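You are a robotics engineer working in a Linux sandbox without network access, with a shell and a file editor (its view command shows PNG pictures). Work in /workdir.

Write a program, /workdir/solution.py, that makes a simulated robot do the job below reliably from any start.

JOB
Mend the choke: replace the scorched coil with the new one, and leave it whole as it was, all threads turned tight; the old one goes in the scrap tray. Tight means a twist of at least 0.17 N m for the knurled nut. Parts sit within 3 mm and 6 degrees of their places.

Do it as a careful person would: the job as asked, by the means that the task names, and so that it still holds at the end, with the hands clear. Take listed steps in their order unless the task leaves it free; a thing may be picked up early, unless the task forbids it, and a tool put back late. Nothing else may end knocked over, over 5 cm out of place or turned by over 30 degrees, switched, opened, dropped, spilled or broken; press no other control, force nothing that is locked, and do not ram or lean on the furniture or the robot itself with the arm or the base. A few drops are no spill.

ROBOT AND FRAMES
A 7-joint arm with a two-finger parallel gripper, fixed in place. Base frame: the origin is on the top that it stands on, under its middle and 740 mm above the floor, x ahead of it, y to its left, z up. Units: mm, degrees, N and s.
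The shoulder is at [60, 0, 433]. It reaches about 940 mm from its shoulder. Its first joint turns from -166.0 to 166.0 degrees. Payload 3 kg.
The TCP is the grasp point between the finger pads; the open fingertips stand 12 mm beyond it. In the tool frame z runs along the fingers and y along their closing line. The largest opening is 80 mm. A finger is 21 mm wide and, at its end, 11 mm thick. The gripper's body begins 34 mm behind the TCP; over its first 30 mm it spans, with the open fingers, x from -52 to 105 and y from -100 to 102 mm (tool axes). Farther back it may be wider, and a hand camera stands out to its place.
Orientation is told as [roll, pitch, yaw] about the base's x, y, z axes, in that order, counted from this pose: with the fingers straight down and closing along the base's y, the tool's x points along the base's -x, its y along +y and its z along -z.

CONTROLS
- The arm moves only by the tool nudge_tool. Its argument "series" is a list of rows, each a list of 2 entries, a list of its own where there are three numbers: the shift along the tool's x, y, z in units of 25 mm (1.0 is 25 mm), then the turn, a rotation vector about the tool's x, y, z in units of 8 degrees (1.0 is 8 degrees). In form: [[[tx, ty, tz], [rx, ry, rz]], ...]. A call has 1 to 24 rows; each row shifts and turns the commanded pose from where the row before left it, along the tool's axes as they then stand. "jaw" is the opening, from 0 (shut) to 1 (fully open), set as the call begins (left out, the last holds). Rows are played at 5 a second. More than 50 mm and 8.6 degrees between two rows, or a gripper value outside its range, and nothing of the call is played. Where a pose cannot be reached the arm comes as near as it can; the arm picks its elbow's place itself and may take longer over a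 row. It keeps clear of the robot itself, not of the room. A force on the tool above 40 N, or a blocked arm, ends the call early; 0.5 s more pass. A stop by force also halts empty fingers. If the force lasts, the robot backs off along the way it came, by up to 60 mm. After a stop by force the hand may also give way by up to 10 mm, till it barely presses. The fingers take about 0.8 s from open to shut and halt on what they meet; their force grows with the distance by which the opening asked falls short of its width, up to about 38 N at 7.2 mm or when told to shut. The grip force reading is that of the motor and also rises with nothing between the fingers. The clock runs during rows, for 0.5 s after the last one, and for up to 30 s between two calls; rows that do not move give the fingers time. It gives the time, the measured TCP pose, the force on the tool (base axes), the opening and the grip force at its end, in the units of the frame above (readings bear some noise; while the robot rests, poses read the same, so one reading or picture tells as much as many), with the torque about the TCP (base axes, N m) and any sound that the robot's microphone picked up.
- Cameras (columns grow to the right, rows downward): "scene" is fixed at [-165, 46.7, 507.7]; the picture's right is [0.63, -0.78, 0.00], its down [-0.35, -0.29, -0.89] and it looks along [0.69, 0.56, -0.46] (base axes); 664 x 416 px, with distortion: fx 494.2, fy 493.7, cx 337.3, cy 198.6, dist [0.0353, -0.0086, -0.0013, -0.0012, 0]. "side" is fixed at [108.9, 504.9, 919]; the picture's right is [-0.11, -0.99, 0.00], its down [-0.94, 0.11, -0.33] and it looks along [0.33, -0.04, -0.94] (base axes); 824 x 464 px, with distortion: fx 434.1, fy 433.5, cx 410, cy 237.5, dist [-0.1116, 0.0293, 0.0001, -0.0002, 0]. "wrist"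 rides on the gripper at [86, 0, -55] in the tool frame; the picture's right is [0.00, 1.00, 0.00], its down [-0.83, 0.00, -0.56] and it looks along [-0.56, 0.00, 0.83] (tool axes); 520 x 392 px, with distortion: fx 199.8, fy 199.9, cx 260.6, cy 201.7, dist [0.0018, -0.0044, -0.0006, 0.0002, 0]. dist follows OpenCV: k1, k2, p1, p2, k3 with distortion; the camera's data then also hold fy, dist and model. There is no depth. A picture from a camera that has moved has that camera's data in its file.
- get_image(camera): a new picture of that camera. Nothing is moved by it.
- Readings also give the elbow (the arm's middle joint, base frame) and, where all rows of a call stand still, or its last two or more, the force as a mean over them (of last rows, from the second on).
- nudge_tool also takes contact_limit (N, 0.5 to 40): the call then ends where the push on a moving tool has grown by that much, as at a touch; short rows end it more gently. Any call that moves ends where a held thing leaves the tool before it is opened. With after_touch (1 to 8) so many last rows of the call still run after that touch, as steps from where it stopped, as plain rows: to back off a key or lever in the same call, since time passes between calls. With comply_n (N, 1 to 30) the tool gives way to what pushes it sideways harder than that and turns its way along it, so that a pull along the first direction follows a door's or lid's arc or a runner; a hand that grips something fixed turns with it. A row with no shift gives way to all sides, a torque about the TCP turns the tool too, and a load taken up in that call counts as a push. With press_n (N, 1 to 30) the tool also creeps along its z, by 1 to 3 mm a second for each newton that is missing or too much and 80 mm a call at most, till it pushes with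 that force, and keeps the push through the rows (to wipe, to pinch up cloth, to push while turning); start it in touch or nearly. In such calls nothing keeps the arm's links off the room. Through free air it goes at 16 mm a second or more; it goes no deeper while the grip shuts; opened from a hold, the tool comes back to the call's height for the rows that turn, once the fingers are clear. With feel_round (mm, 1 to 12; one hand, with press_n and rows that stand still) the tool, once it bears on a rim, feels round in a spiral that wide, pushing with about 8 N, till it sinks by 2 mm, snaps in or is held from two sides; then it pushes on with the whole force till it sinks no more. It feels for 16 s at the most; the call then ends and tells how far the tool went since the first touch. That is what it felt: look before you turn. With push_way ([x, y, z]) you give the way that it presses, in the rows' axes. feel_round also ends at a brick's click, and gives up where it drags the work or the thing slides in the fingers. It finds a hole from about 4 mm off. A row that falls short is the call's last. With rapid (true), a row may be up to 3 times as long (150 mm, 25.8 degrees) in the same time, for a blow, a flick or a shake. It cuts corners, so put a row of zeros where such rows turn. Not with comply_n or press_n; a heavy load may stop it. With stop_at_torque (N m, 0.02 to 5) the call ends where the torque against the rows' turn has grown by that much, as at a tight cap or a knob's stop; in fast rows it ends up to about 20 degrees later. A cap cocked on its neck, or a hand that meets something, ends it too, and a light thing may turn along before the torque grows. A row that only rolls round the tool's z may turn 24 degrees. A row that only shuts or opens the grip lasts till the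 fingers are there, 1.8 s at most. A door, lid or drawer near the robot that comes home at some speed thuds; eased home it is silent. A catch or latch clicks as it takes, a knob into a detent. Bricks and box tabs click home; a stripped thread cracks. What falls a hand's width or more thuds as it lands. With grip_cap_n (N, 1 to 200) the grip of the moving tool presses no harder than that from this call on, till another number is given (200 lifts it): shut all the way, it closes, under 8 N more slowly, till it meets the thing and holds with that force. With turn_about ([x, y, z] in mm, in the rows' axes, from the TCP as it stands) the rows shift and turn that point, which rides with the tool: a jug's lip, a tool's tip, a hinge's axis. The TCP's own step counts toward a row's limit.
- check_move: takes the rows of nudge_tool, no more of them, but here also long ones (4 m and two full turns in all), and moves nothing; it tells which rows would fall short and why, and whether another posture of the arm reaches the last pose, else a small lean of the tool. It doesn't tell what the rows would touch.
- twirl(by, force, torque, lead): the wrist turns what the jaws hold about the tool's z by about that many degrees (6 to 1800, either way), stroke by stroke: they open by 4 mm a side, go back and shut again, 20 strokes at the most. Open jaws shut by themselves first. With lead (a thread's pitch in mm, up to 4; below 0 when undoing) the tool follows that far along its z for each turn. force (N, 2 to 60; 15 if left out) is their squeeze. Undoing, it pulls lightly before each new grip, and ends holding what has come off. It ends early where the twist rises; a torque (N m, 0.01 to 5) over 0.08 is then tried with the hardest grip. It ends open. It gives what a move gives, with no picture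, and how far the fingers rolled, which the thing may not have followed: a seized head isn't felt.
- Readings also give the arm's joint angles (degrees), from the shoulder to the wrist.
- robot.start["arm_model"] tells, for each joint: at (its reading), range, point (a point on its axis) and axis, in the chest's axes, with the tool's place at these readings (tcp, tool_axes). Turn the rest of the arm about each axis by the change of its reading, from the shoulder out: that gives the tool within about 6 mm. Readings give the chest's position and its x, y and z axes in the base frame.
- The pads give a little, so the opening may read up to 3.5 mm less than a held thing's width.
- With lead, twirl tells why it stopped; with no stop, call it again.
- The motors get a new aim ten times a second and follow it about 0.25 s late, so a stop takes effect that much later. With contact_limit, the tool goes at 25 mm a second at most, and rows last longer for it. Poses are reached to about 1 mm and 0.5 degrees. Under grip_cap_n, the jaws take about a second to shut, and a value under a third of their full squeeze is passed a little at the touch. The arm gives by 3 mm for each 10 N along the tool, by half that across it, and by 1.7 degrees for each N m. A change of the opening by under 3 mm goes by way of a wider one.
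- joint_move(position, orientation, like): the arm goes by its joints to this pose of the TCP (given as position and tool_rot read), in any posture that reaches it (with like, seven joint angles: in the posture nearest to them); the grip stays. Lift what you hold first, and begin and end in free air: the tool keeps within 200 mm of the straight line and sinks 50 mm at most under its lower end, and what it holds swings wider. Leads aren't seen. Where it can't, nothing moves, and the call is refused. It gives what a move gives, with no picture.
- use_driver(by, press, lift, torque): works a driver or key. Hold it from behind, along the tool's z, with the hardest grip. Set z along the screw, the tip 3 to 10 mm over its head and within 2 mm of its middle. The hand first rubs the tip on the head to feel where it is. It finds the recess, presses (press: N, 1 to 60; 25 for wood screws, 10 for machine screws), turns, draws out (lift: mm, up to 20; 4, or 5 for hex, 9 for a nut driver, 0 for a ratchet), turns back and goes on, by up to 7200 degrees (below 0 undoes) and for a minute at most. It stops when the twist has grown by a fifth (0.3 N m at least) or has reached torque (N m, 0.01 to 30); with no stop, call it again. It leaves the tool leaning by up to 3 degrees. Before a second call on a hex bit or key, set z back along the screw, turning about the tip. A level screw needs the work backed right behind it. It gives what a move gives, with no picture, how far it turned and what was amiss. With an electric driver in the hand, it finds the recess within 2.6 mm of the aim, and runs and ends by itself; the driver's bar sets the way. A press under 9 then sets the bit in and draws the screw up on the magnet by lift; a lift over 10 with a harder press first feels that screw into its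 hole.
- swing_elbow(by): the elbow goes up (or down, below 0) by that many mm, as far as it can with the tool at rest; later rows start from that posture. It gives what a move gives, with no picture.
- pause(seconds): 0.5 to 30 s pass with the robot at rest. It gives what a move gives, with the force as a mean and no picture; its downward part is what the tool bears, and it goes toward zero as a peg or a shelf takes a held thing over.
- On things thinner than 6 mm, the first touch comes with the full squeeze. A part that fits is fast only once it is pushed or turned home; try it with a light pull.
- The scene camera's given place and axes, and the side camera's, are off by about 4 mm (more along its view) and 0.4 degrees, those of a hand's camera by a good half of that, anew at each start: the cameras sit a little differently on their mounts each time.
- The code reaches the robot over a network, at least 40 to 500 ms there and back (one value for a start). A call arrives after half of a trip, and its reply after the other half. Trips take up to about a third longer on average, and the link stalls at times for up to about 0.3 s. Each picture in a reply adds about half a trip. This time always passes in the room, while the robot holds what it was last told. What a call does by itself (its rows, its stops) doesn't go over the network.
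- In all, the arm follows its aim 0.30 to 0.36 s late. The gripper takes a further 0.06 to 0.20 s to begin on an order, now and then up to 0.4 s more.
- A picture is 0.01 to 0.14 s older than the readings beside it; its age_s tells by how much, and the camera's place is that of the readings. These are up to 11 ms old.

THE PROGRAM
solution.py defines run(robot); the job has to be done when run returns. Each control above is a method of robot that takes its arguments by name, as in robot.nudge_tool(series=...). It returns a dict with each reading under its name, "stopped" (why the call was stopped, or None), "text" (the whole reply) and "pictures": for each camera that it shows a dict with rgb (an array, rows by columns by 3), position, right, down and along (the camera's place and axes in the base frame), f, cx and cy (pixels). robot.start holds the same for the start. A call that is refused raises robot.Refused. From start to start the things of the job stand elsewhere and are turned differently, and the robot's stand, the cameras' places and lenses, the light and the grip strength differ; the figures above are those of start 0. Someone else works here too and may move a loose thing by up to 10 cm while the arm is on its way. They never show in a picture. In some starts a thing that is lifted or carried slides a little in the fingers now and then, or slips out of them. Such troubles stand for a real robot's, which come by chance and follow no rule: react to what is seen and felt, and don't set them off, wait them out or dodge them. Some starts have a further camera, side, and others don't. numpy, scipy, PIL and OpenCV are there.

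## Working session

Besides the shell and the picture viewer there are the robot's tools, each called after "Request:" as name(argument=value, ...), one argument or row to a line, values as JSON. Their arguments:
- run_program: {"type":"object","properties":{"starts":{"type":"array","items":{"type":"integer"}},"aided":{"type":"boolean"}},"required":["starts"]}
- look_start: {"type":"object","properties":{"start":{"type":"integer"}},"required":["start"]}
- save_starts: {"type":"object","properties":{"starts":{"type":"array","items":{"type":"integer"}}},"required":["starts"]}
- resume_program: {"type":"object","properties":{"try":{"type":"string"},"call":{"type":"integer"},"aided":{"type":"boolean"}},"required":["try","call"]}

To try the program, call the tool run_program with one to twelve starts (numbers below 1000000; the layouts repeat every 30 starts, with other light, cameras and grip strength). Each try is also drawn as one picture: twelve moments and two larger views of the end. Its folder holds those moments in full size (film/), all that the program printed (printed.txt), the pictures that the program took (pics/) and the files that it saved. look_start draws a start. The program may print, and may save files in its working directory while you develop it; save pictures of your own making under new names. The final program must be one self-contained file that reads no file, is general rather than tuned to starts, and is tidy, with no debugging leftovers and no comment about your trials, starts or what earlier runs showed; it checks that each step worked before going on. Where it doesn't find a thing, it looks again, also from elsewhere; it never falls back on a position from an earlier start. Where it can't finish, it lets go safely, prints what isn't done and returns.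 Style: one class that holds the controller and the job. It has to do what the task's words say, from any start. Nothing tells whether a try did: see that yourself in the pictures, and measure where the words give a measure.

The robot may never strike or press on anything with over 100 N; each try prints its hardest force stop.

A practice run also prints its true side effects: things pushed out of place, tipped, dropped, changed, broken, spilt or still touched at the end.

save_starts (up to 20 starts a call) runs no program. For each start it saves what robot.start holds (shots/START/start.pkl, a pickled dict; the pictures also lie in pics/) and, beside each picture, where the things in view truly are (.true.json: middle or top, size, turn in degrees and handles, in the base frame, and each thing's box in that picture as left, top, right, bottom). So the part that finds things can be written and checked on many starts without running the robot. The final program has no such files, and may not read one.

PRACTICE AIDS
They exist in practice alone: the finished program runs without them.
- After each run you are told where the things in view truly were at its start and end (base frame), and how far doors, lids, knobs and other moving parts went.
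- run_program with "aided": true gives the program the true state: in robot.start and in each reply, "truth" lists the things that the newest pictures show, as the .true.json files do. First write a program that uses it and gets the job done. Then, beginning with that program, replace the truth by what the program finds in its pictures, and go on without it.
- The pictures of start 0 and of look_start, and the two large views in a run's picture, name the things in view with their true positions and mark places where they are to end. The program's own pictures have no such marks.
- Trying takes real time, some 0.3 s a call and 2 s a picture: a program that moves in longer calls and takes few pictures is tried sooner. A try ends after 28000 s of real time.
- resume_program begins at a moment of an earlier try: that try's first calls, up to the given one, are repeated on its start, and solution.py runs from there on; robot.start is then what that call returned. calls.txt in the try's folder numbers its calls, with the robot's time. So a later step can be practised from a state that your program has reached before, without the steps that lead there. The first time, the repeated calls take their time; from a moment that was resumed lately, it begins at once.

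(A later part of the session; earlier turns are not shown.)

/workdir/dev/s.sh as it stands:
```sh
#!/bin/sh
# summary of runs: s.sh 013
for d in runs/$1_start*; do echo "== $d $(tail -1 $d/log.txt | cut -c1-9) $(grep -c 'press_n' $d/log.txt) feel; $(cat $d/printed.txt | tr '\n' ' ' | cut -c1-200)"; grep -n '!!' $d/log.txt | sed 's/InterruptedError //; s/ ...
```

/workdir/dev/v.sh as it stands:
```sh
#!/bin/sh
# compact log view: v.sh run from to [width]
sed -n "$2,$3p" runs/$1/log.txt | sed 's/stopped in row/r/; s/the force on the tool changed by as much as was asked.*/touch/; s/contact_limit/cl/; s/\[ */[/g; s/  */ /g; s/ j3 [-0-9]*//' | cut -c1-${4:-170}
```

Request:
run_program(
  starts=[1,3,4,7,8,9,29,6,11,13,14,15],
  aided=true,
)

```text
start 1: the program ran to its end; ended at 1438 s after 493 calls; force stops 0; side effects: none; picture: runs/024_start1/film.png
truly, at the start (base frame, mm): choke core middle [507.0, 514.0, 57.0], turned -151.0 degrees; red choke coil middle [560.0, 543.0, 39.0], turned -151.0 degrees; spacer ring middle [560.0, 543.0, 62.0], turned -151.0 degrees; new coil middle [313.0, 358.0, 17.0], turned -62.0 degrees; spacer ring middle [507.0, 514.0, 62.0], turned -151.0 degrees; blue choke coil middle [455.0, 485.0, 39.0], turned -151.0 degrees; spacer ring middle [455.0, 485.0, 62.0], turned -151.0 degrees; iron yoke middle [507.0, 514.0, 74.0], turned -151.0 degrees; insulating bar middle [507.0, 514.0, 86.0], turned -151.0 degrees; clamp bar middle [507.0, 514.0, 96.0], turned -151.0 degrees; knurled nut middle [597.0, 563.0, 111.0], turned -151.0 degrees; knurled nut middle [418.0, 465.0, 111.0], turned -151.0 degrees; scorched coil middle [507.0, 514.0, 39.0], turned -151.0 degrees; scrap tray top [389.0, 220.0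, 4.0], turned -150.0 degrees; scrap tray middle [389.0, 220.0, 15.0], turned -150.0 degrees
truly, at the end (base frame, mm): choke core middle [507.0, 514.0, 57.0], turned -151.0 degrees; red choke coil middle [560.0, 543.0, 39.0], turned -151.0 degrees; spacer ring middle [560.0, 543.0, 62.0], turned -151.0 degrees; new coil middle [507.0, 514.0, 39.0], turned -29.0 degrees; spacer ring middle [507.0, 514.0, 62.0], turned -152.0 degrees; blue choke coil middle [455.0, 485.0, 39.0], turned -151.0 degrees; spacer ring middle [455.0, 485.0, 62.0], turned -151.0 degrees; iron yoke middle [507.0, 515.0, 74.0], turned -151.0 degrees; insulating bar middle [507.0, 515.0, 86.0], turned -151.0 degrees; clamp bar middle [507.0, 514.0, 96.0], turned -151.0 degrees; knurled nut middle [597.0, 563.0, 111.0], turned 27.0 degrees; knurled nut middle [418.0, 465.0, 111.0], turned 51.0 degrees; scorched coil middle [387.0, 217.0, 21.0], turned -151.0 degrees; scrap tray top [389.0, 220.0, 4.0], turned -150.0 degrees; scrap tray middle [389.0, 220.0, 15.0], turned -150.0 degrees
The choke is mended and the scorched coil is in the tray.

start 3: the program ran to its end; ended at 1928 s after 641 calls; force stops 0; side effects: none; picture: runs/024_start3/film.png
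truly, at the start (base frame, mm): choke core middle [616.0, 456.0, 57.0], turned -140.0 degrees; red choke coil middle [661.0, 495.0, 39.0], turned -140.0 degrees; spacer ring middle [661.0, 495.0, 62.0], turned -140.0 degrees; new coil middle [406.0, 480.0, 17.0], turned 140.0 degrees; spacer ring middle [616.0, 456.0, 62.0], turned -140.0 degrees; blue choke coil middle [570.0, 417.0, 39.0], turned -140.0 degrees; spacer ring middle [570.0, 417.0, 62.0], turned -140.0 degrees; iron yoke middle [616.0, 456.0, 74.0], turned -140.0 degrees; insulating bar middle [616.0, 456.0, 86.0], turned -140.0 degrees; clamp bar middle [616.0, 456.0, 96.0], turned -140.0 degrees; knurled nut middle [693.0, 522.0, 111.0], turned -140.0 degrees; knurled nut middle [538.0, 390.0, 111.0], turned -140.0 degrees; scorched coil middle [616.0, 456.0, 39.0], turned -140.0 degrees; scrap tray top [382.0, 326.0, 4.0], turned 82.0 degrees; scrap tray middle [382.0, 326.0, 15.0], turned 82.0 degrees
truly, at the end (base frame, mm): choke core middle [613.0, 454.0, 57.0], turned -139.0 degrees; red choke coil middle [659.0, 492.0, 39.0], turned -139.0 degrees; spacer ring middle [659.0, 492.0, 62.0], turned -139.0 degrees; new coil middle [613.0, 454.0, 39.0], turned 176.0 degrees; spacer ring middle [613.0, 454.0, 62.0], turned -139.0 degrees; blue choke coil middle [568.0, 414.0, 39.0], turned -139.0 degrees; spacer ring middle [568.0, 414.0, 62.0], turned -139.0 degrees; iron yoke middle [614.0, 454.0, 74.0], turned -139.0 degrees; insulating bar middle [613.0, 454.0, 86.0], turned -139.0 degrees; clamp bar middle [614.0, 453.0, 96.0], turned 41.0 degrees; knurled nut middle [691.0, 520.0, 111.0], turned 179.0 degrees; knurled nut middle [536.0, 387.0, 111.0], turned 66.0 degrees; scorched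 coil middle [380.0, 324.0, 21.0], turned -124.0 degrees; scrap tray top [381.0, 326.0, 4.0], turned 82.0 degrees; leaflet middle [750.0, 208.0, 133.0], turned -140.0 degrees; scrap tray middle [381.0, 326.0, 15.0], turned 82.0 degrees
The choke is mended and the scorched coil is in the tray.

start 4: the program ran to its end; ended at 1196 s after 501 calls; force stops 0; side effects: none; picture: runs/024_start4/film.png
truly, at the start (base frame, mm): choke core middle [343.0, 49.0, 57.0], turned 43.0 degrees; red choke coil middle [299.0, 8.0, 39.0], turned 43.0 degrees; spacer ring middle [299.0, 8.0, 62.0], turned 43.0 degrees; new coil middle [579.0, 32.0, 17.0], turned 33.0 degrees; spacer ring middle [343.0, 49.0, 62.0], turned 43.0 degrees; blue choke coil middle [387.0, 90.0, 39.0], turned 43.0 degrees; spacer ring middle [387.0, 90.0, 62.0], turned 43.0 degrees; iron yoke middle [343.0, 49.0, 74.0], turned 43.0 degrees; insulating bar middle [343.0, 49.0, 86.0], turned 43.0 degrees; clamp bar middle [343.0, 49.0, 96.0], turned 43.0 degrees; knurled nut middle [269.0, -20.0, 111.0], turned 43.0 degrees; knurled nut middle [418.0, 118.0, 111.0], turned 43.0 degrees; scorched coil middle [343.0, 49.0, 39.0], turned 43.0 degrees; scrap tray top [771.0, 29.0, 4.0], turned 10.0 degrees
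truly, at the end (base frame, mm): choke core middle [342.0, 49.0, 57.0], turned 43.0 degrees; red choke coil middle [298.0, 8.0, 39.0], turned 43.0 degrees; spacer ring middle [298.0, 8.0, 62.0], turned 43.0 degrees; new coil middle [342.0, 49.0, 39.0], turned 55.0 degrees; spacer ring middle [343.0, 48.0, 62.0], turned 42.0 degrees; blue choke coil middle [387.0, 90.0, 39.0], turned 43.0 degrees; spacer ring middle [387.0, 90.0, 62.0], turned 43.0 degrees; iron yoke middle [342.0, 50.0, 74.0], turned 43.0 degrees; insulating bar middle [342.0, 50.0, 86.0], turned 43.0 degrees; clamp bar middle [342.0, 49.0, 96.0], turned 43.0 degrees; knurled nut middle [267.0, -20.0, 111.0], turned -129.0 degrees; knurled nut middle [417.0, 118.0, 111.0], turned -125.0 degrees; scorched coil middle [770.0, 32.0, 21.0], turned 41.0 degrees; scrap tray top [771.0, 29.0, 4.0], turned 10.0 degrees; leaflet middle [539.0, 350.0, 133.0], turned -11.0 degrees
The choke is mended and the scorched coil is in the tray.

start 7: the program ran to its end; ended at 2261 s after 773 calls; force stops 0; side effects: none; picture: runs/024_start7/film.png
truly, at the start (base frame, mm): choke core middle [669.0, -39.0, 57.0], turned -140.0 degrees; red choke coil middle [714.0, 0.0, 39.0], turned -140.0 degrees; spacer ring middle [714.0, 0.0, 62.0], turned -140.0 degrees; new coil middle [379.0, 51.0, 17.0], turned -1.0 degrees; spacer ring middle [669.0, -39.0, 62.0], turned -140.0 degrees; blue choke coil middle [623.0, -78.0, 39.0], turned -140.0 degrees; spacer ring middle [623.0, -78.0, 62.0], turned -140.0 degrees; iron yoke middle [669.0, -39.0, 74.0], turned -140.0 degrees; insulating bar middle [669.0, -39.0, 86.0], turned -140.0 degrees; clamp bar middle [669.0, -39.0, 96.0],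 turned -140.0 degrees; knurled nut middle [746.0, 27.0, 111.0], turned -140.0 degrees; knurled nut middle [591.0, -105.0, 111.0], turned -140.0 degrees; scorched coil middle [669.0, -39.0, 39.0], turned -140.0 degrees; scrap tray top [204.0, -131.0, 4.0], turned -164.0 degrees; leaflet middle [583.0, -306.0, 133.0], turned 178.0 degrees; scrap tray middle [204.0, -131.0, 15.0], turned -164.0 degrees
truly, at the end (base frame, mm): choke core middle [668.0, -39.0, 57.0], turned -140.0 degrees; red choke coil middle [714.0, 0.0, 39.0], turned -140.0 degrees; spacer ring middle [714.0, 0.0, 62.0], turned -140.0 degrees; new coil middle [668.0, -39.0, 39.0], turned 85.0 degrees; spacer ring middle [668.0, -39.0, 62.0], turned -83.0 degrees; blue choke coil middle [622.0, -77.0, 39.0], turned -140.0 degrees; spacer ring middle [622.0, -77.0, 62.0], turned -140.0 degrees; iron yoke middle [668.0, -39.0, 74.0], turned -140.0 degrees; insulating bar middle [668.0, -38.0, 86.0], turned 40.0 degrees; clamp bar middle [668.0, -38.0, 96.0], turned -140.0 degrees; knurled nut middle [746.0, 27.0, 111.0], turned 56.0 degrees; knurled nut middle [589.0, -104.0, 111.0], turned 68.0 degrees; scorched coil middle [217.0, -147.0, 21.0], turned -19.0 degrees; scrap tray top [204.0, -131.0, 4.0], turned -164.0 degrees; leaflet middle [583.0, -306.0, 133.0], turned 178.0 degrees
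The choke is mended and the scorched coil is in the tray.

start 8: the program ran to its end; ended at 1711 s after 573 calls; force stops 0; side effects: none; picture: runs/024_start8/film.png
truly, at the start (base frame, mm): choke core middle [601.0, 452.0, 57.0], turned -78.0 degrees; red choke coil middle [589.0, 511.0, 39.0], turned -78.0 degrees; spacer ring middle [589.0, 511.0, 62.0], turned -78.0 degrees; new coil middle [368.0, 406.0, 17.0], turned -99.0 degrees; spacer ring middle [601.0, 452.0, 62.0], turned -78.0 degrees; blue choke coil middle [614.0, 393.0, 39.0], turned -78.0 degrees; spacer ring middle [614.0, 393.0, 62.0], turned -78.0 degrees; iron yoke middle [601.0, 452.0, 74.0], turned -78.0 degrees; insulating bar middle [601.0, 452.0, 86.0], turned -78.0 degrees; clamp bar middle [601.0, 452.0, 96.0], turned -78.0 degrees; knurled nut middle [580.0, 552.0, 111.0], turned -78.0 degrees; knurled nut middle [622.0, 352.0, 111.0], turned -78.0 degrees; scorched coil middle [601.0, 452.0, 39.0], turned -78.0 degrees; scrap tray top [444.0, 254.0, 4.0], turned -108.0 degrees; leaflet middle [739.0, 207.0, 133.0], turned -125.0 degrees; scrap tray middle [444.0, 254.0, 15.0], turned -108.0 degrees
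truly, at the end (base frame, mm): choke core middle [601.0, 452.0, 57.0], turned -78.0 degrees; red choke coil middle [589.0, 511.0, 39.0], turned -78.0 degrees; spacer ring middle [589.0, 511.0, 62.0], turned -78.0 degrees; new coil middle [601.0, 452.0, 39.0], turned -157.0 degrees; spacer ring middle [601.0, 452.0, 62.0], turned -78.0 degrees; blue choke coil middle [613.0, 393.0, 39.0], turned -78.0 degrees; spacer ring middle [613.0, 393.0, 62.0], turned -78.0 degrees; iron yoke middle [601.0, 452.0, 74.0], turned -78.0 degrees; insulating bar middle [600.0, 452.0, 86.0], turned 102.0 degrees; clamp bar middle [601.0, 453.0, 96.0], turned -78.0 degrees; knurled nut middle [580.0, 552.0, 111.0], turned 164.0 degrees; knurled nut middle [622.0, 352.0, 111.0], turned 122.0 degrees; scorched coil middle [443.0, 251.0, 21.0], turned -78.0 degrees; scrap tray top [444.0, 254.0, 4.0], turned -108.0 degrees; leaflet middle [739.0, 207.0, 133.0], turned -125.0 degrees; scrap tray middle [444.0, 254.0, 15.0], turned -108.0 degrees
The choke is mended and the scorched coil is in the tray.

start 9: the program ran to its end; ended at 1816 s after 658 calls; force stops 0; side effects: none; picture: runs/024_start9/film.png
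truly, at the start (base frame, mm): choke core middle [583.0, 538.0, 57.0], turned -97.0 degrees; red choke coil middle [590.0, 598.0, 39.0], turned -97.0 degrees; spacer ring middle [590.0, 598.0, 62.0], turned -97.0 degrees; new coil middle [335.0, 443.0, 17.0], turned -53.0 degrees; spacer ring middle [583.0, 538.0, 62.0], turned -97.0 degrees; blue choke coil middle [576.0, 479.0, 39.0], turned -97.0 degrees; spacer ring middle [576.0, 479.0, 62.0], turned -97.0 degrees; iron yoke middle [583.0, 538.0, 74.0], turned -97.0 degrees; insulating bar middle [583.0, 538.0, 86.0], turned -97.0 degrees; clamp bar middle [583.0, 538.0, 96.0], turned -97.0 degrees; knurled nut middle [595.0, 639.0, 111.0], turned -97.0 degrees; knurled nut middle [571.0, 437.0, 111.0], turned -97.0 degrees; scorched coil middle [583.0, 538.0, 39.0], turned -97.0 degrees; scrap tray top [467.0, 344.0, 4.0], turned -113.0 degrees
truly, at the end (base frame, mm): choke core middle [582.0, 535.0, 57.0], turned -100.0 degrees; red choke coil middle [593.0, 593.0, 39.0], turned -101.0 degrees; spacer ring middle [593.0, 593.0, 62.0], turned -101.0 degrees; new coil middle [583.0, 535.0, 39.0], turned -134.0 degrees; spacer ring middle [582.0, 535.0, 62.0], turned -101.0 degrees; blue choke coil middle [571.0, 476.0, 39.0], turned -101.0 degrees; spacer ring middle [571.0, 476.0, 62.0], turned -101.0 degrees; iron yoke middle [582.0, 534.0, 74.0], turned -100.0 degrees; insulating bar middle [583.0, 535.0, 86.0], turned -101.0 degrees; clamp bar middle [583.0, 535.0, 96.0], turned -100.0 degrees; knurled nut middle [601.0, 635.0, 111.0], turned -159.0 degrees; knurled nut middle [564.0, 435.0, 111.0], turned 93.0 degrees; scorched coil middle [468.0, 343.0, 21.0], turned -69.0 degrees; scrap tray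 top [467.0, 344.0, 4.0], turned -113.0 degrees; scrap tray middle [467.0, 344.0, 15.0], turned -113.0 degrees; leaflet middle [775.0, 280.0, 133.0], turned -154.0 degrees
The choke is mended and the scorched coil is in the tray.

start 29: the program ran to its end; ended at 2133 s after 725 calls; force stops 0; side effects: none; picture: runs/024_start29/film.png
truly, at the start (base frame, mm): choke core middle [627.0, 400.0, 57.0], turned -155.0 degrees; red choke coil middle [682.0, 425.0, 39.0], turned -155.0 degrees; spacer ring middle [682.0, 425.0, 62.0], turned -155.0 degrees; new coil middle [346.0, 424.0, 17.0], turned -174.0 degrees; spacer ring middle [627.0, 400.0, 62.0], turned -155.0 degrees; blue choke coil middle [573.0, 375.0, 39.0], turned -155.0 degrees; spacer ring middle [573.0, 375.0, 62.0], turned -155.0 degrees; iron yoke middle [627.0, 400.0, 74.0], turned -155.0 degrees; insulating bar middle [627.0, 400.0, 86.0], turned -155.0 degrees; clamp bar middle [627.0, 400.0, 96.0], turned -155.0 degrees; knurled nut middle [720.0, 442.0, 111.0], turned -155.0 degrees; knurled nut middle [535.0, 357.0, 111.0], turned -155.0 degrees; scorched coil middle [627.0, 400.0, 39.0], turned -155.0 degrees; scrap tray top [488.0, 188.0, 4.0], turned -96.0 degrees; scrap tray middle [488.0, 188.0, 15.0], turned -96.0 degrees; parts bin middle [520.0, -95.0, 45.0], turned -135.0 degrees
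truly, at the end (base frame, mm): choke core middle [607.0, 376.0, 57.0], turned -155.0 degrees; red choke coil middle [661.0, 401.0, 39.0], turned -155.0 degrees; spacer ring middle [661.0, 401.0, 62.0], turned -155.0 degrees; new coil middle [606.0, 376.0, 39.0], turned 153.0 degrees; spacer ring middle [607.0, 377.0, 62.0], turned -155.0 degrees; blue choke coil middle [552.0, 351.0, 39.0], turned -155.0 degrees; spacer ring middle [552.0, 351.0, 62.0], turned -155.0 degrees; iron yoke middle [607.0, 377.0, 74.0], turned -155.0 degrees; insulating bar middle [606.0, 376.0, 86.0], turned 25.0 degrees; clamp bar middle [607.0, 377.0, 96.0], turned -156.0 degrees; knurled nut middle [389.0, 467.0, 10.0], turned 57.0 degrees; knurled nut middle [380.0, 291.0, 10.0], turned 94.0 degrees; scorched coil middle [488.0, 186.0, 21.0], turned 12.0 degrees; scrap tray top [488.0, 188.0, 4.0], turned -96.0 degrees; scrap tray middle [488.0, 188.0, 15.0], turned -96.0 degrees; leaflet middle [756.0, 167.0, 133.0], turned -136.0 degrees
Not done: putting on the knurled nut, and all that follows it: the arm was stopped on its way.

start 6: the program ran to its end; ended at 1486 s after 571 calls; force stops 0; side effects: none; picture: runs/024_start6/film.png
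truly, at the start (base frame, mm): choke core middle [636.0, 442.0, 57.0], turned -132.0 degrees; red choke coil middle [676.0, 486.0, 39.0], turned -132.0 degrees; spacer ring middle [676.0, 486.0, 62.0], turned -132.0 degrees; new coil middle [324.0, 341.0, 17.0], turned -102.0 degrees; spacer ring middle [636.0, 442.0, 62.0], turned -132.0 degrees; blue choke coil middle [595.0, 398.0, 39.0], turned -132.0 degrees; spacer ring middle [595.0, 398.0, 62.0], turned -132.0 degrees; iron yoke middle [636.0, 442.0, 74.0], turned -132.0 degrees; insulating bar middle [636.0, 442.0, 86.0], turned -132.0 degrees; clamp bar middle [636.0, 442.0, 96.0], turned -132.0 degrees; knurled nut middle [705.0, 517.0, 111.0], turned -132.0 degrees; knurled nut middle [567.0, 367.0, 111.0], turned -132.0 degrees; scorched coil middle [636.0, 442.0, 39.0], turned -132.0 degrees; scrap tray top [459.0, 303.0, 4.0], turned -116.0 degrees; scrap tray middle [459.0, 303.0, 15.0], turned -116.0 degrees
truly, at the end (base frame, mm): choke core middle [634.0, 438.0, 57.0], turned -135.0 degrees; red choke coil middle [676.0, 481.0, 39.0], turned -135.0 degrees; spacer ring middle [676.0, 481.0, 62.0], turned -135.0 degrees; new coil middle [633.0, 438.0, 39.0], turned -76.0 degrees; spacer ring middle [634.0, 438.0, 62.0], turned -134.0 degrees; blue choke coil middle [591.0, 396.0, 39.0], turned -135.0 degrees; spacer ring middle [591.0, 396.0, 62.0], turned -135.0 degrees; iron yoke middle [635.0, 439.0, 74.0], turned -135.0 degrees; insulating bar middle [634.0, 439.0, 86.0], turned -135.0 degrees; clamp bar middle [634.0, 439.0, 96.0], turned 45.0 degrees; knurled nut middle [705.0, 511.0, 111.0], turned 64.0 degrees; knurled nut middle [562.0, 366.0, 111.0], turned 75.0 degrees; scorched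 coil middle [460.0, 299.0, 21.0], turned -111.0 degrees; scrap tray top [459.0, 304.0, 4.0], turned -116.0 degrees; scrap tray middle [459.0, 304.0, 15.0], turned -116.0 degrees; leaflet middle [746.0, 127.0, 133.0], turned -136.0 degrees
The choke is mended and the scorched coil is in the tray.

start 11: the simulator could not run this start; take another

start 13: the simulator could not run this start; take another

start 14: the program ran to its end; ended at 1205 s after 490 calls; force stops 0; side effects: none; picture: runs/024_start14/film.png
truly, at the start (base frame, mm): choke core middle [555.0, 515.0, 57.0], turned -139.0 degrees; red choke coil middle [601.0, 554.0, 39.0], turned -139.0 degrees; spacer ring middle [601.0, 554.0, 62.0], turned -139.0 degrees; new coil middle [392.0, 404.0, 17.0], turned -103.0 degrees; spacer ring middle [555.0, 515.0, 62.0], turned -139.0 degrees; blue choke coil middle [510.0, 476.0, 39.0], turned -139.0 degrees; spacer ring middle [510.0, 476.0, 62.0], turned -139.0 degrees; iron yoke middle [555.0, 515.0, 74.0], turned -139.0 degrees; insulating bar middle [555.0, 515.0, 86.0], turned -139.0 degrees; clamp bar middle [555.0, 515.0, 96.0], turned -139.0 degrees; knurled nut middle [633.0, 581.0, 111.0], turned -139.0 degrees; knurled nut middle [478.0, 448.0, 111.0], turned -139.0 degrees; scorched coil middle [555.0, 515.0, 39.0], turned -139.0 degrees; scrap tray top [340.0, 289.0, 4.0], turned -131.0 degrees; scrap tray middle [340.0, 289.0, 15.0], turned -131.0 degrees
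truly, at the end (base frame, mm): choke core middle [557.0, 510.0, 57.0], turned -139.0 degrees; red choke coil middle [603.0, 549.0, 39.0], turned -139.0 degrees; spacer ring middle [603.0, 549.0, 62.0], turned -139.0 degrees; new coil middle [557.0, 510.0, 39.0], turned -52.0 degrees; spacer ring middle [557.0, 510.0, 62.0], turned -138.0 degrees; blue choke coil middle [512.0, 471.0, 39.0], turned -139.0 degrees; spacer ring middle [512.0, 471.0, 62.0], turned -139.0 degrees; iron yoke middle [557.0, 509.0, 74.0], turned -139.0 degrees; insulating bar middle [558.0, 510.0, 86.0], turned -139.0 degrees; clamp bar middle [558.0, 510.0, 96.0], turned 41.0 degrees; knurled nut middle [634.0, 576.0, 111.0], turned 65.0 degrees; knurled nut middle [480.0, 443.0, 111.0], turned 72.0 degrees; scorched coil middle [343.0, 287.0, 21.0], turned -139.0 degrees; scrap tray top [340.0, 289.0, 4.0], turned -131.0 degrees; leaflet middle [764.0, 372.0, 133.0], turned -130.0 degrees; scrap tray middle [340.0, 289.0, 15.0], turned -131.0 degrees
The choke is mended and the scorched coil is in the tray.

start 15: the program ran to its end; ended at 1632 s after 628 calls; force stops 2, the hardest at 40 N; side effects: none; picture: runs/024_start15/film.png
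truly, at the start (base frame, mm): choke core middle [619.0, 471.0, 57.0], turned -136.0 degrees; red choke coil middle [662.0, 512.0, 39.0], turned -136.0 degrees; spacer ring middle [662.0, 512.0, 62.0], turned -136.0 degrees; new coil middle [407.0, 403.0, 17.0], turned 70.0 degrees; spacer ring middle [619.0, 471.0, 62.0], turned -136.0 degrees; blue choke coil middle [576.0, 429.0, 39.0], turned -136.0 degrees; spacer ring middle [576.0, 429.0, 62.0], turned -136.0 degrees; iron yoke middle [619.0, 471.0, 74.0], turned -136.0 degrees; insulating bar middle [619.0, 471.0, 86.0], turned -136.0 degrees; clamp bar middle [619.0, 471.0, 96.0], turned -136.0 degrees; knurled nut middle [692.0, 542.0, 111.0], turned -136.0 degrees; knurled nut middle [546.0, 399.0, 111.0], turned -136.0 degrees; scorched coil middle [619.0, 471.0, 39.0], turned -136.0 degrees; scrap tray top [460.0, 247.0, 4.0], turned -133.0 degrees; scrap tray middle [460.0, 247.0, 15.0], turned -133.0 degrees
truly, at the end (base frame, mm): choke core middle [618.0, 467.0, 57.0], turned -137.0 degrees; red choke coil middle [661.0, 508.0, 39.0], turned -137.0 degrees; spacer ring middle [661.0, 508.0, 62.0], turned -137.0 degrees; new coil middle [618.0, 467.0, 39.0], turned 63.0 degrees; spacer ring middle [618.0, 467.0, 62.0], turned -123.0 degrees; blue choke coil middle [573.0, 426.0, 39.0], turned -137.0 degrees; spacer ring middle [573.0, 426.0, 62.0], turned -137.0 degrees; iron yoke middle [618.0, 468.0, 74.0], turned -137.0 degrees; insulating bar middle [617.0, 467.0, 86.0], turned -137.0 degrees; clamp bar middle [617.0, 468.0, 96.0], turned -137.0 degrees; knurled nut middle [692.0, 537.0, 111.0], turned 59.0 degrees; knurled nut middle [544.0, 397.0, 111.0], turned 70.0 degrees; scorched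 coil middle [460.0, 246.0, 21.0], turned -121.0 degrees; scrap tray top [460.0, 247.0, 4.0], turned -133.0 degrees; leaflet middle [791.0, 212.0, 133.0], turned -146.0 degrees; scrap tray middle [460.0, 247.0, 15.0], turned -133.0 degrees
The choke is mended and the scorched coil is in the tray.
```

```bash
cd /workdir && cp dev/p*.py dev/old3/../ 2>/dev/null; mkdir -p dev/old4 && cp dev/p*.py dev/old4/; dev/s.sh 024 14
```

```text
== runs/024_start1 cpu 294.1 6 feel; The choke is mended and the scorched coil is in the tray. 
165: !! the iron yoke slipped out of the fingers
202: !! the fingers cannot get round the iron yoke
252: !! the fingers cannot get round the iron yoke
498: !! the knurled nut slipped out of the fingers
== runs/024_start11   #335 83 1 feel; 
234: !! the new coil slipped out of the fingers
275: !! the new coil needs a new grip
452: !! the knurled nut slipped out of the fingers
489: !! the knurled nut needs a new grip
== runs/024_start13   > plan_ 1 feel; 
192: !! the scorched coil slipped out of the fingers
296: !! the spacer ring slipped out of the fingers
339: !! the spacer ring needs a new grip
== runs/024_start14 cpu 294.6 2 feel; The choke is mended and the scorched coil is in the tray. 
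356: !! the insulating bar slipped out of the fingers
412: !! the insulating bar is not on its seat
452: !! the clamp bar slipped out of the fingers
== runs/024_start15 cpu 414.4 2 feel; The choke is mended and the scorched coil is in the tray. 
122: !! the knurled nut slipped out of the fingers
221: !! the insulating bar slipped out of the fingers
262: !! the fingers cannot get round the insulating bar
319: !! the iron yoke slipped out of the fingers
367: !! the fingers cannot get round the iron yoke
413: !! the fingers cannot get round the iron yoke
== runs/024_start29 cpu 702.3 3 feel; Not done: putting on the knurled nut, and all that follows it: the arm was stopped on its way. 
193: !! the iron yoke slipped out of the fingers
239: !! the fingers cannot get round the iron yoke
301: !! the scorched coil slipped out of the fingers
573: !! the new coil slipped out of the fingers
697: !! the insulating bar slipped out of the fingers
751: !! the fingers cannot get round the insulating bar
794: !! the insulating bar needs a new grip
838: !! the insulating bar needs a new grip
880: !! the insulating bar needs a new grip
888: !! the arm was stopped on its way
894: !! the arm was stopped on its way
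900: !! the arm was stopped on its way
979: !! the arm was stopped on its way
999: !! the arm was stopped on its way
== runs/024_start3 cpu 485.7 0 feel; The choke is mended and the scorched coil is in the tray. 
374: !! the clamp bar slipped out of the fingers
411: !! the fingers cannot get round the clamp bar
453: !! the clamp bar needs a new grip
492: !! the clamp bar needs a new grip
533: !! the clamp bar needs a new grip
573: !! the clamp bar needs a new grip
675: !! the knurled nut slipped out of the fingers
723: !! the knurled nut needs a new grip
760: !! the knurled nut needs a new grip
== runs/024_start4 cpu 286.2 4 feel; The choke is mended and the scorched coil is in the tray. 
198: !! the iron yoke slipped out of the fingers
231: !! the fingers cannot get round the iron yoke
460: !! the clamp bar slipped out of the fingers
== runs/024_start6 cpu 294.8 2 feel; The choke is mended and the scorched coil is in the tray. 
196: !! the clamp bar slipped out of the fingers
238: !! the clamp bar needs a new grip
455: !! the insulating bar slipped out of the fingers
513: !! the clamp bar had moved
== runs/024_start7 cpu 769.8 3 feel; The choke is mended and the scorched coil is in the tray. 
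161: !! the iron yoke slipped out of the fingers
198: !! the fingers cannot get round the iron yoke
308: !! the new coil slipped out of the fingers
350: !! the new coil slipped out of the fingers
410: !! the spacer ring slipped out of the fingers
467: !! the fingers came down on something at the iron yoke
517: !! the iron yoke slipped out of the fingers
585: !! the insulating bar slipped out of the fingers
638: !! the insulating bar needs a new grip
681: !! the insulating bar needs a new grip
722: !! the insulating bar needs a new grip
782: !! the clamp bar slipped out of the fingers
827: !! the clamp bar needs a new grip
869: !! the clamp bar needs a new grip
== runs/024_start8 cpu 413.7 3 feel; The choke is mended and the scorched coil is in the tray. 
148: !! the insulating bar slipped out of the fingers
189: !! the insulating bar needs a new grip
355: !! the fingers came down on something at the iron yoke
401: !! the iron yoke needs a new grip
468: !! the insulating bar slipped out of the fingers
597: !! the knurled nut slipped out of the fingers
628: !! the fingers cannot get round the knurled nut
662: !! the knurled nut needs a new grip
698: !! the knurled nut needs a new grip
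== runs/024_start9 cpu 333.3 3 feel; The choke is mended and the scorched coil is in the tray. 
86: !! the arm was stopped on its way
244: !! the iron yoke slipped out of the fingers
283: !! the fingers cannot get round the iron yoke
328: !! the iron yoke needs a new grip
375: !! the iron yoke slipped out of the fingers
601: !! the iron yoke does not go over its posts
```

```bash
cd /workdir && dev/v.sh 024_start29 868 1030 200 | grep -v look | head -130
```

```text
 = (array([500. , 494.2, 13.7]), 0, array([0.4, 0.1, -0. ]), 'square', 167, 10, 60)
 #591 1791s n5 [500.2 494.1 144.9] -0.4 e [0.2 -0.1 -0.1] [0.2 0.2 0.2] F [-0.2 0.1 -0.3] T-0.01 op 23.7 jaw=0.30 
 #592 1793s n2 [499.5 493.9 100.3] -0.4 e [-0.5 -0.3 1.6] [0.2 0.2 -0. ] F [-1. -0.7 0.4] T-0.04 op 23.7 jaw=0.30 
 #593 1798s n20 [499.9 493.9 13.8] -0.4 e [-0.1 -0.3 0.1] [0.2 0.2 0.1] F [-0.9 0. -0.5] T-0.02 op 23.7 cl=5 
 #594 1800s n2 [499.9 493.9 13.9] -0.4 e [-0.1 -0.3 0.2] [0.3 0.2 0.1] F [-0.1 0.1 -0. ] T0.00 op 9.4 jaw=0.00 
 #595 1803s n5 [500.9 493.8 37.7] -0.4 e [0.9 -0.4 -1. ] [0.3 0.2 0.1] F [-0.2 -0.7 -1. ] T0.01 op 9.4 cl=15 
 > set_aside
 #596 1809s n21 [520. 528.5 64.9] 149.6 e [0.6 -0.3 -0.5] [0.2 0.2 -0.4] F [-0.5 -1. -0.7] T-0.01 op 9.4 
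 #597 1810s n1 [519.6 528.4 56.2] 149.6 e [0.2 -0.4 -0.2] [0.1 0.2 0.2] F [-0.4 0.2 -0.4] T0.03 op 9.4 
 #598 1814s n16 [519.3 527.5 20. ] 149.8 e [-0.1 -1.3 13.6] [-0.3 0.2 0.2] F [-0.1 1. -0.6] T-0.02 op 9.4 cl=3.00 STOP r 11: touch
 #599 1816s n3 [520.1 529.8 19.4] 149.5 e [0.7 1. 5. ] [-0.5 0.3 -0.1] F [-1.3 0.6 2.1] T-0.06 op 9.4 cl=8 STOP r 3: touch
 #600 1818s n2 [521.2 530.2 21.8] 149.5 e [1.1 0.4 2.4] [0.6 -0.2 -0.2] F [0.5 2.1 3.5] T-0.01 op 22.7 jaw=0.29 
 !! InterruptedError the insulating bar needs a new grip
> back_off
 #601 1825s n2 [522.2 532.5 26. ] 149.5 e [2.1 2.7 6.6] [0.7 -0.4 -0.1] F [2.5 4.2 5.8] T0.03 op 39.0 jaw=0.50 
 #602 1827s n4 [518.6 529.5 166.1] 149.5 e [-1.5 -0.3 1.1] [0.5 -0.3 -0.1] F [-1. 0.6 0.7] T0.01 op 40.3 
> put_on insulating bar
 > hunt insulating bar
 #603 1830s n4 [519.1 529. 166.4] 212.9 e [0.2 -0.6 0.5] [6.2 10.5 -21.3] F [0.3 -0.6 0.7] T-0.05 op 40.3 out of reach, approached as far as the arm can: row 3 (row 3: joint 2, 7 at its end (1 is at t
 #604 1832s n5 [519.7 531.2 166.5] 221.4 e [-0.3 1.2 1.5] [22.7 -6.5 -20.5] F [0.2 0. 1. ] T0.00 op 80.0 jaw=1 out of reach, approached as far as the arm can: row 2 (row 2: joint 2, 7 at its end (1 is
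 !! InterruptedError the arm was stopped on its way
> back_off
 #605 1834s n2 [519.7 531.2 166.4] 221.4 e [0.4 1.5 0.9] [5.8 -1.1 -7.9] F [0.1 0.1 -0. ] T0.00 op 80.0 jaw=1 
> put_on insulating bar
 > hunt insulating bar
 #606 1836s n3 [519.2 533.9 166.8] 229.8 e [-0.8 3.9 1.8] [16.8 -4.2 -17.3] F [-1.3 -0.4 -0.7] T-0.03 op 80.0 jaw=1 out of reach, approached as far as the arm can: row 2 (row 2: joint 2, 7 at its end 
 !! InterruptedError the arm was stopped on its way
> back_off
 #607 1838s n2 [519.1 534. 166.8] 229.8 e [-0.7 4.1 1.6] [11.1 -2.8 -13.1] F [-0.2 -0.1 -0.1] T0.03 op 80.0 jaw=1 
> put_on insulating bar
 > hunt insulating bar
 #608 1839s n1 [519.7 535.2 166.7] 234.0 e [-0.3 5.2 1.7] [13.8 -3.6 -15.8] F [0.5 -0.2 0.2] T0.01 op 80.0 jaw=1 out of reach, approached as far as the arm can: row 1 (row 1: joint 2, 7 at its end (1 
 !! InterruptedError the arm was stopped on its way
> back_off
 #609 1841s n2 [519.6 535.4 166.8] 234.0 e [-0.4 5.4 1.8] [13.8 -3.6 -15.8] F [0.2 0.1 -0.3] T0.00 op 80.0 jaw=1 
> put_on insulating bar
 > hunt insulating bar
 #610 1843s n1 [519.6 535.3 166.8] 234.0 e [-0.4 5.3 1.8] [13.8 -3.6 -15.8] F [-0.1 0.2 -0.1] T0.00 op 80.0 jaw=1 
 #612 1847s n4 [519.4 535.2 166.5] 144.0 e [-0.3 1. 0.1] [2.9 -0.5 -3.1] F [-0.7 0. -0.2] T-0.01 op 80.0 
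 #613 1848s n2 [519.6 530.7 165.3] 144.0 e [-0.4 0.7 0.3] [2.7 -0.6 -2.9] F [1.1 -0.5 -0.2] T0.01 op 80.0 jaw=1 
 #615 1852s n4 [520. 530.2 164.8] 54.0 e [0.2 -0.1 -0.3] [1.6 -0.5 -2.1] F [0. 0.1 -0.9] T0.00 op 80.0 
 #616 1854s n1 [519.8 530.7 164.5] 54.0 e [-0.2 0.7 -0.5] [1.4 -0.6 -1.8] F [0. 0.4 1.2] T0.04 op 80.0 jaw=1 
 #618 1857s n4 [519.6 530.6 164.7] -36.0 e [-0.3 0.4 -0.1] [1.2 -0.3 -1.5] F [-0.6 -0.3 0.7] T-0.01 op 80.0 
 #619 1859s n1 [520.8 530.4 164.8] -36.0 e [0.8 0.4 -0.2] [1.2 -0.3 -1.1] F [0.2 0.4 0.2] T0.02 op 80.0 jaw=1 
 > locate insulating bar [view,view,view,view] [520.7 531. 17. ] 140
 = [(0.74, [518.0, 524.0, 0.0], 0), (0.47, [492.0, 539.0, 1.0], 0), (0.44, [551.0, 504.0, 0.0], 0)]
 > see knurled nut [view,view,view,view] [388.9 467.3 0. ] 50
 = True <[388.9 467.1 0. ] 0.0> ERR [-0.1 0.1 0. ] yaw -57.0 tilt 0 [(0.7, 259), '153/143/88', (0.22, 241), '128/147/142', (0.32, 264), '92/101/67', (0.1, 244), '117/142/143', (0.1, 294), '119/141/143
 = bench [-19.4 171.4 0. ] 0 ERR [-0.4 -0. -0. ] yaw 0.4 tilt 0
 > pick_up insulating bar
 > plan_grasp insulating bar
 = (array([517.6, 524. , 13.5]), 149, array([0., 0., 0.]), 'usual', 0, 22, 0)
 #621 1885s n8 [521.5 529.5 164. ] 149.4 e [1.3 -0.6 -1. ] [0.9 -0.2 -0.4] F [-0.1 0.3 0. ] T0.00 op 80.0 
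 #622 1888s n1 [517.9 522.4 143.2] 149.4 e [0.3 -1.6 -1.8] [0.8 -0. -0.7] F [0.4 -0.1 0.1] T-0.04 op 35.4 jaw=0.45 
 #623 1890s n2 [516.7 523.6 99.2] 149.4 e [-0.9 -0.4 0.7] [0.8 -0. -0.7] F [-0.5 -0.7 0.8] T0.03 op 35.4 jaw=0.45 
 > see insulating bar [view] [517.6 524. 0. ] 130
 = True <[517.9 524.3 0. ] 149.5> ERR [-0.1 0.3 -0. ] yaw 0.5 tilt 0 [(0.79, 154), '107/70/46', (0.53, 155), '110/73/49', (0.53, 153), '98/65/44', (0.4, 156), '115/88/59', (0.42, 102), '95/64/47', (0.
 #625 1897s n20 [518.5 525.3 13.6] 149.5 e [0.6 1. 0.1] [0.5 -0.4 -0.4] F [0.1 1. 0.9] T0.00 op 35.4 cl=5 
 #626 1899s n2 [518.5 525.5 13.8] 149.5 e [0.6 1.2 0.3] [0.5 -0.4 -0.4] F [0.1 0.1 0.3] T-0.02 op 20.9 jaw=0.00 
 #627 1901s n5 [517.3 524.9 38.5] 149.5 e [-0.6 0.6 0. ] [0.5 -0.3 -0.4] F [0.4 0.3 -0.7] T0.05 op 20.9 cl=15 
 > insert
 #628 1906s n18 [605.3 377.4 113.3] 24.6 e [-1.5 1.1 -0.5] [0.2 -0.1 -0.1] F [1. -0.2 -1.4] T0.00 op 20.9 
 #629 1908s n1 [606. 377.8 112.4] 24.6 e [-0.8 1.5 0.6] [0.6 -0.4 -0.5] F [-0.8 0.8 -0.1] T0.01 op 20.9 
 #630 1910s n1 [606.4 376.5 110.9] 24.6 e [-0.4 0.2 -0.9] [-0.1 0.5 0.1] F [-0.4 -0.1 0. ] T-0.03 op 20.9 cl=5 
 #631 1913s n12 [606.5 375.5 99.8] 24.7 e [-0.3 -0.8 2. ] [-0. 0.5 0.1] F [1. 1.4 -1.1] T0.01 op 20.9 cl=2 STOP r 11: touch
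 #632 1916s n8 [606.5 375.7 94.9] 24.7 e [-0.3 -0.6 8.1] [-0.1 -0. 0.1] F [2.5 3.2 -0.9] T0.00 op 20.9 cl=6 STOP r 7: touch
 > is_down
 = True []
 #633 1919s n2 [606.6 375.7 94.9] 24.7 e [0.1 0. 0. ] [0. 0. 0.] F [0.2 0.1 -0.1] T0.03 op 34.7 jaw=0.44 
 #634 1921s n2 [606.4 374.3 159.8] 24.7 e [-0.1 -1.4 -0.2] [0. 0. -0.] F [-1. -0.5 -0.9] T0.02 op 34.7 
 > on_seat insulating bar [view]
 = True [(0.77, 154), '99/61/35']
> put_on clamp bar
 > pick_up clamp bar
 > plan_grasp clamp bar
 = (array([319.3, 321.6, 13.5]), 40, array([0., 0., 0.]), 'usual', 0, 24, 0)
 #636 1925s n7 [320.9 322.2 146.1] 40.0 e [1.6 0.6 1.1] [-0.2 -0.3 0. ] F [0.3 -0.3 -0.1] T0.02 op 38.1 jaw=0.47 
 #637 1927s n2 [319.2 323.2 96.8] 40.0 e [-0.1 1.6 -1.7] [-0.2 -0.1 -0.1] F [-0.3 -0.2 -0.3] T-0.01 op 38.1 jaw=0.47 
 > see clamp bar [view] [328.5 329.3 0. ] 130
 = True <[328.6 329.4 0. ] 39.8> ERR [-0.4 0.4 0. ] yaw -0.2 tilt 0 [(0.84, 194), '120/128/123', (0.67, 187), '124/129/122', (0.62, 203), '123/132/128', (0.7, 161), '120/129/124', (0.24, 275), '102/11
 #639 1934s n20 [318.5 322.6 14.1] 39.8 e [-0.9 0.9 0.6] [-0.2 -0.1 0.1] F [0.8 -0.4 -0.9] T-0.04 op 38.1 cl=5 
 #640 1936s n1 [318.2 321.8 14.1] 39.8 e [-1.2 0.1 0.6] [0.4 0. -0.3] F [0.3 0.5 -0.8] T0.01 op 38.1 cl=5 
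 #641 1938s n1 [320.2 321.6 13.1] 39.8 e [0.8 -0.1 -0.4] [-0.1 0.3 0.2] F [0.4 0.2 1.4] T-0.01 op 38.1 cl=5 
 #642 1940s n2 [320. 321.8 13.1] 39.8 e [0.6 0.1 -0.4] [-0.1 0.3 0.2] F [-0.1 0.1 0.5] T-0.03 op 23.3 jaw=0.00 
 #643 1942s n5 [318.8 320.8 36.4] 39.8 e [-0.6 -0.9 -2.1] [-0.1 0.3 0.2] F [0. -0.7 -2.1] T-0.02 op 23.3 cl=15 
 > insert
 #644 1946s n12 [596.7 371.2 134.7] 24.6 e [0.5 -0.2 -3.3] [0.1 0.3 0.4] F [0.5 -0.5 -0.7] T-0.02 op 23.3 
 #645 1948s n1 [596.3 371. 135.9] 24.6 e [0.1 -0.4 -0.1] [-0.1 -0.3 -0.1] F [-0.3 0. -0.5] T-0.03 op 23.3 
 #646 1952s n11 [596.4 372.5 122.8] 24.6 e [0.2 1.1 0.8] [-0.1 -0.2 -0. ] F [-0.2 -0.3 -1.3] T0.03 op 23.3 cl=2 
 #647 1955s n11 [597. 372.1 104.4] 24.5 e [0.8 0.7 8.4] [-0.1 0. -0.1] F [0.7 0.6 0. ] T0.01 op 23.3 cl=6 STOP r 10: touch
 > is_down
 = True []
 #648 1957s n2 [596.1 372.4 104.4] 24.5 e [-0.9 0.3 0. ] [-0. 0.1 0. ] F [0.1 -0. 0.1] T-0.01 op 37.5 jaw=0.47 
 #649 1959s n2 [597.3 373.5 159.6] 24.5 e [0.3 1.4 -0.4] [-0. -0. -0.] F [0.2 -0.3 0. ] T-0.02 op 37.5 
 > on_seat clamp bar [view]
 = True [(0.69, 190), '97/107/103']
> put_on knurled nut
 > pick_up knurled nut
 > plan_grasp knurled nut
 = (array([340.9, 208.8, 15.5]), 225, array([0., 0., 0.]), 'usual', 0, 24, 0)
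 #651 1965s n9 [597. 372.3 161.2] 225.0 e [-0.2 -0.9 1.5] [-0.2 -0.3 0.1] F [0.9 -0.9 0. ] T-0.01 op 37.5 
 #652 1968s n7 [343.8 209.3 147.6] 225.0 e [2.9 0.5 2.6] [0.3 -0.3 0.3] F [-0.2 -0.9 -0.1] T-0.01 op 37.9 jaw=0.48 
 #653 1970s n2 [344.2 209.5 144.2] 225.1 e [3.3 0.7 43.7] [-0.3 0.1 0.3] F [0. -0.2 -0.9] T-0.02 op 37.9 jaw=0.48 out of reach, approached as far as the arm can: row 1 (row 1: joint 3, 7 at its end (1
 !! InterruptedError the arm was stopped on its way
> back_off
 #654 1972s n2 [344.2 209.5 144.2] 225.3 e [2.6 0.6 20.8] [-0.4 0.2 0.2] F [-0. -0.1 -0. ] T0.05 op 52.3 jaw=0.65 
 #655 1973s n1 [342.1 209.8 164. ] 225.3 e [-2.1 0.3 -1. ] [0.1 -0.1 -0.1] F [-0.1 0.9 -0.5] T0.03 op 52.3 
> put_on knurled nut
 > pick_up knurled nut
 > plan_grasp knurled nut
 = (array([340.9, 208.8, 15.5]), 180, array([0., 0., 0.]), 'usual', 2, 24, 0)
 #656 1976s n2 [342.4 209.6 164.1] 180.0 e [-0.1 -0.1 -0.1] [-0.2 0. -0.6] F [0.1 -0.4 0.2] T-0.01 op 52.3 
 #657 1978s n1 [340.2 209.1 143.2] 180.0 e [-0.7 0.3 -1.8] [-0. -0.1 -0.2] F [-0.1 -0.5 0.4] T0.00 op 38.4 jaw=0.48 
 #658 1980s n2 [338.8 208.6 101.2] 180.0 e [-2.1 -0.2 0.7] [-0. -0.2 -0.2] F [0.5 0.2 -0.4] T-0.01 op 38.4 jaw=0.48 
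 > see knurled nut [view] [340.9 208.8 0. ] 130
 = True <[340.8 209. 0. ] 0.0> ERR [-0.2 0. 0. ] yaw -69.0 tilt 0 [(0.76, 73), '177/158/94', (0.34, 73), '88/90/86', (0.31, 73), '50/60/60', (0.14, 74), '64/76/76', (0.13, 74), '69/82/83', (0.1, 73), 
 #660 1989s n19 [340.5 207.2 15.1] 180.0 e [-0.3 -1.8 -0.4] [-0. -0.1 -0.2] F [0.1 -0.2 0.1] T-0.04 op 38.4 cl=5 
 #661 1991s n1 [340. 208.8 15.2] 180.0 e [-0.8 -0.2 -0.3] [-0. -0.1 -0.2] F [0.6 0.6 0.1] T0.00 op 38.4 cl=5 
 #662 1993s n2 [340. 208.7 15.2] 180.0 e [-0.8 -0.3 -0.3] [-0. -0.1 -0.2] F [-0.1 -0.2 0.2] T0.00 op 23.9 jaw=0.00 
 #663 1996s n5 [339.8 207.8 40.1] 180.0 e [-1. -1.2 -0.4] [-0. -0.1 -0.2] F [0.5 0. -1.1] T0.01 op 23.9 cl=15 
 > insert
 #664 1998s n10 [385.9 241.2 58.4] 201.9 e [-127.7 -91.9 -81.8] [-0.1 -0.1 -43.8] F [0.6 0.4 0. ] T0.00 op 23.9 out of reach, approached as far as the arm can: row 4 (row 4: joint 2, 7 at its end (1 i
 !! InterruptedError the arm was stopped on its way
> back_off
 #665 2000s n3 [386.8 241.2 147.9] 194.5 e [-18.8 -14.3 -17.1] [-0.1 -0. -7.4] F [-0.4 -0.5 -0.5] T0.02 op 23.9 
> put_on knurled nut
 > insert
 #666 2002s n10 [387.6 242.5 57.2] 201.8 e [-126. -90.6 -83. ] [-0.1 -0.1 -43.8] F [0.1 0.3 -0.2] T0.01 op 23.9 out of reach, approached as far as the arm can: row 4 (row 4: joint 2, 7 at its end (1 i
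 !! InterruptedError the arm was stopped on its way
> back_off
```

```bash
cd /workdir && tail -8 runs/024_start11/log.txt | cut -c1-200; echo; tail -5 runs/024_start13/log.txt | cut -c1-200; ls -la runs/024_start11 runs/024_start13; df -h /workdir | tail -1; du -sh runs; grep -n "passed its limit" runs/024_start15/log.txt | cut -c1-250
```

```text
 > turn_nut knurled nut 5.70
  #329 784s n15 [496.5 385.1 121.9] -56.6 e [-0.4 -0.1  0. ] [ 0.2 -0.1  0.2] F [ 0.1  0.5 -4.1] T-0.02 op 23.7 j3 0 jaw=0 
  #330 788s n14 [497.4 385.8 123.3] 243.4 e [0.5 0.6 1.4] [ 0.4 -0.3  0.4] F [0.1 0.9 0.1] T0.00 op 36.8 j3 50 jaw=0.45 
  #331 792s n15 [496.3 385.7 122.2] -56.6 e [-0.6  0.5  1.2] [ 0.3 -0.   0.3] F [-2.3  1.8 -0.8] T0.00 op 23.6 j3 1 jaw=0 
  #332 796s n14 [496.5 384.7 121.6] 243.4 e [-0.4 -0.5  0.6] [ 0.5 -0.4  0.4] F [-0.7  0.2  0.4] T0.01 op 36.3 j3 50 jaw=0.45 
  #333 801s n15 [496.7 384.7 121.9] -56.6 e [-0.2 -0.5  1.7] [ 0.1 -0.2 -0.4] F [ 1.7 -2.4  2. ] T-0.03 op 23.6 j3 1 jaw=0 
  #334 806s n14 [496.7 385.3 121.1] 243.4 e [-0.2  0.1  0.9] [ 0.2 -0.2  0.5] F [-0.1 -0.2  0.6] T0.02 op 36.4 j3 50 jaw=0.45 
  #335 833s n15 [496.7 384.9 120.1] -56.6 e [-0.2 -0.3  0.7] [ 0.2 -0.1  0. ] F [ 0.3 -0.2 -1. ] T-0.04 op 23.2 j3 3 jaw=0 

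 #329 771s n1 [578.6 323.1 117.5] -17.9 e [-0.7  0.1  0.5] [-0.2  0.3 -0.3] F [-0.8  0.3  0.4] T0.01 op 23.4 j3 -38  
 #330 772s n2 [578.6 323.1 117.5] -17.9 e [-0.7  0.1  0.5] [-0.2  0.3 -0.3] F [ 0.  -0.1  0. ] T0.00 op 38.7 j3 -38 jaw=0.48 
> put_on knurled nut
 > pick_up knurled nut
  > plan_grasp knurled nut
runs/024_start11:
total 188
drwxr-xr-x  4 agent agent  4096 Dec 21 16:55 .
drwxr-xr-x 95 agent agent  4096 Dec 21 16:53 ..
drwxr-xr-x  2 agent agent 20480 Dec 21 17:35 .link
-rw-r--r--  1 agent agent 52991 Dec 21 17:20 log.txt
-rw-r--r--  1 agent agent  2620 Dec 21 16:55 map.npz
drwxr-xr-x  2 agent agent  4096 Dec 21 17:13 pics
-rw-r--r--  1 agent agent     0 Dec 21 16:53 printed.txt
-rw-r--r--  1 agent agent 96035 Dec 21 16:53 solution.py

runs/024_start13:
total 192
drwxr-xr-x  4 agent agent  4096 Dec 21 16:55 .
drwxr-xr-x 95 agent agent  4096 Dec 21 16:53 ..
drwxr-xr-x  2 agent agent 20480 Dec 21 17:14 .link
-rw-r--r--  1 agent agent 53283 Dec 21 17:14 log.txt
-rw-r--r--  1 agent agent  2590 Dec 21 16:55 map.npz
drwxr-xr-x  2 agent agent  4096 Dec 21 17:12 pics
-rw-r--r--  1 agent agent     0 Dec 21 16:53 printed.txt
-rw-r--r--  1 agent agent 96035 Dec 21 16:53 solution.py
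/dev/vda        252G  2.2G   79G   3% /
675M	runs
845:  #562 1487s n16 [581.7 434.3  93.2] 223.9 e [-40.2 -39.1  -9.8] [-0.6  0.6 -0.1] F [-1.2  0.   0.6] T0.02 op 24.0 j3 5  STOP stopped in row 10: the force on the tool passed its limit at 40 N (the readings are from after the stop); the commanded 
876:  #585 1540s n13 [610.1 460.5  93.5] 43.5 e [-11.7 -12.9  -9.5] [-0.6  0.6 -0.2] F [-2.2  0.2 -0.5] T-0.01 op 23.5 j3 -23  STOP stopped in row 13: the force on the tool passed its limit at 40 N (the readings are from after the stop); the commande
```

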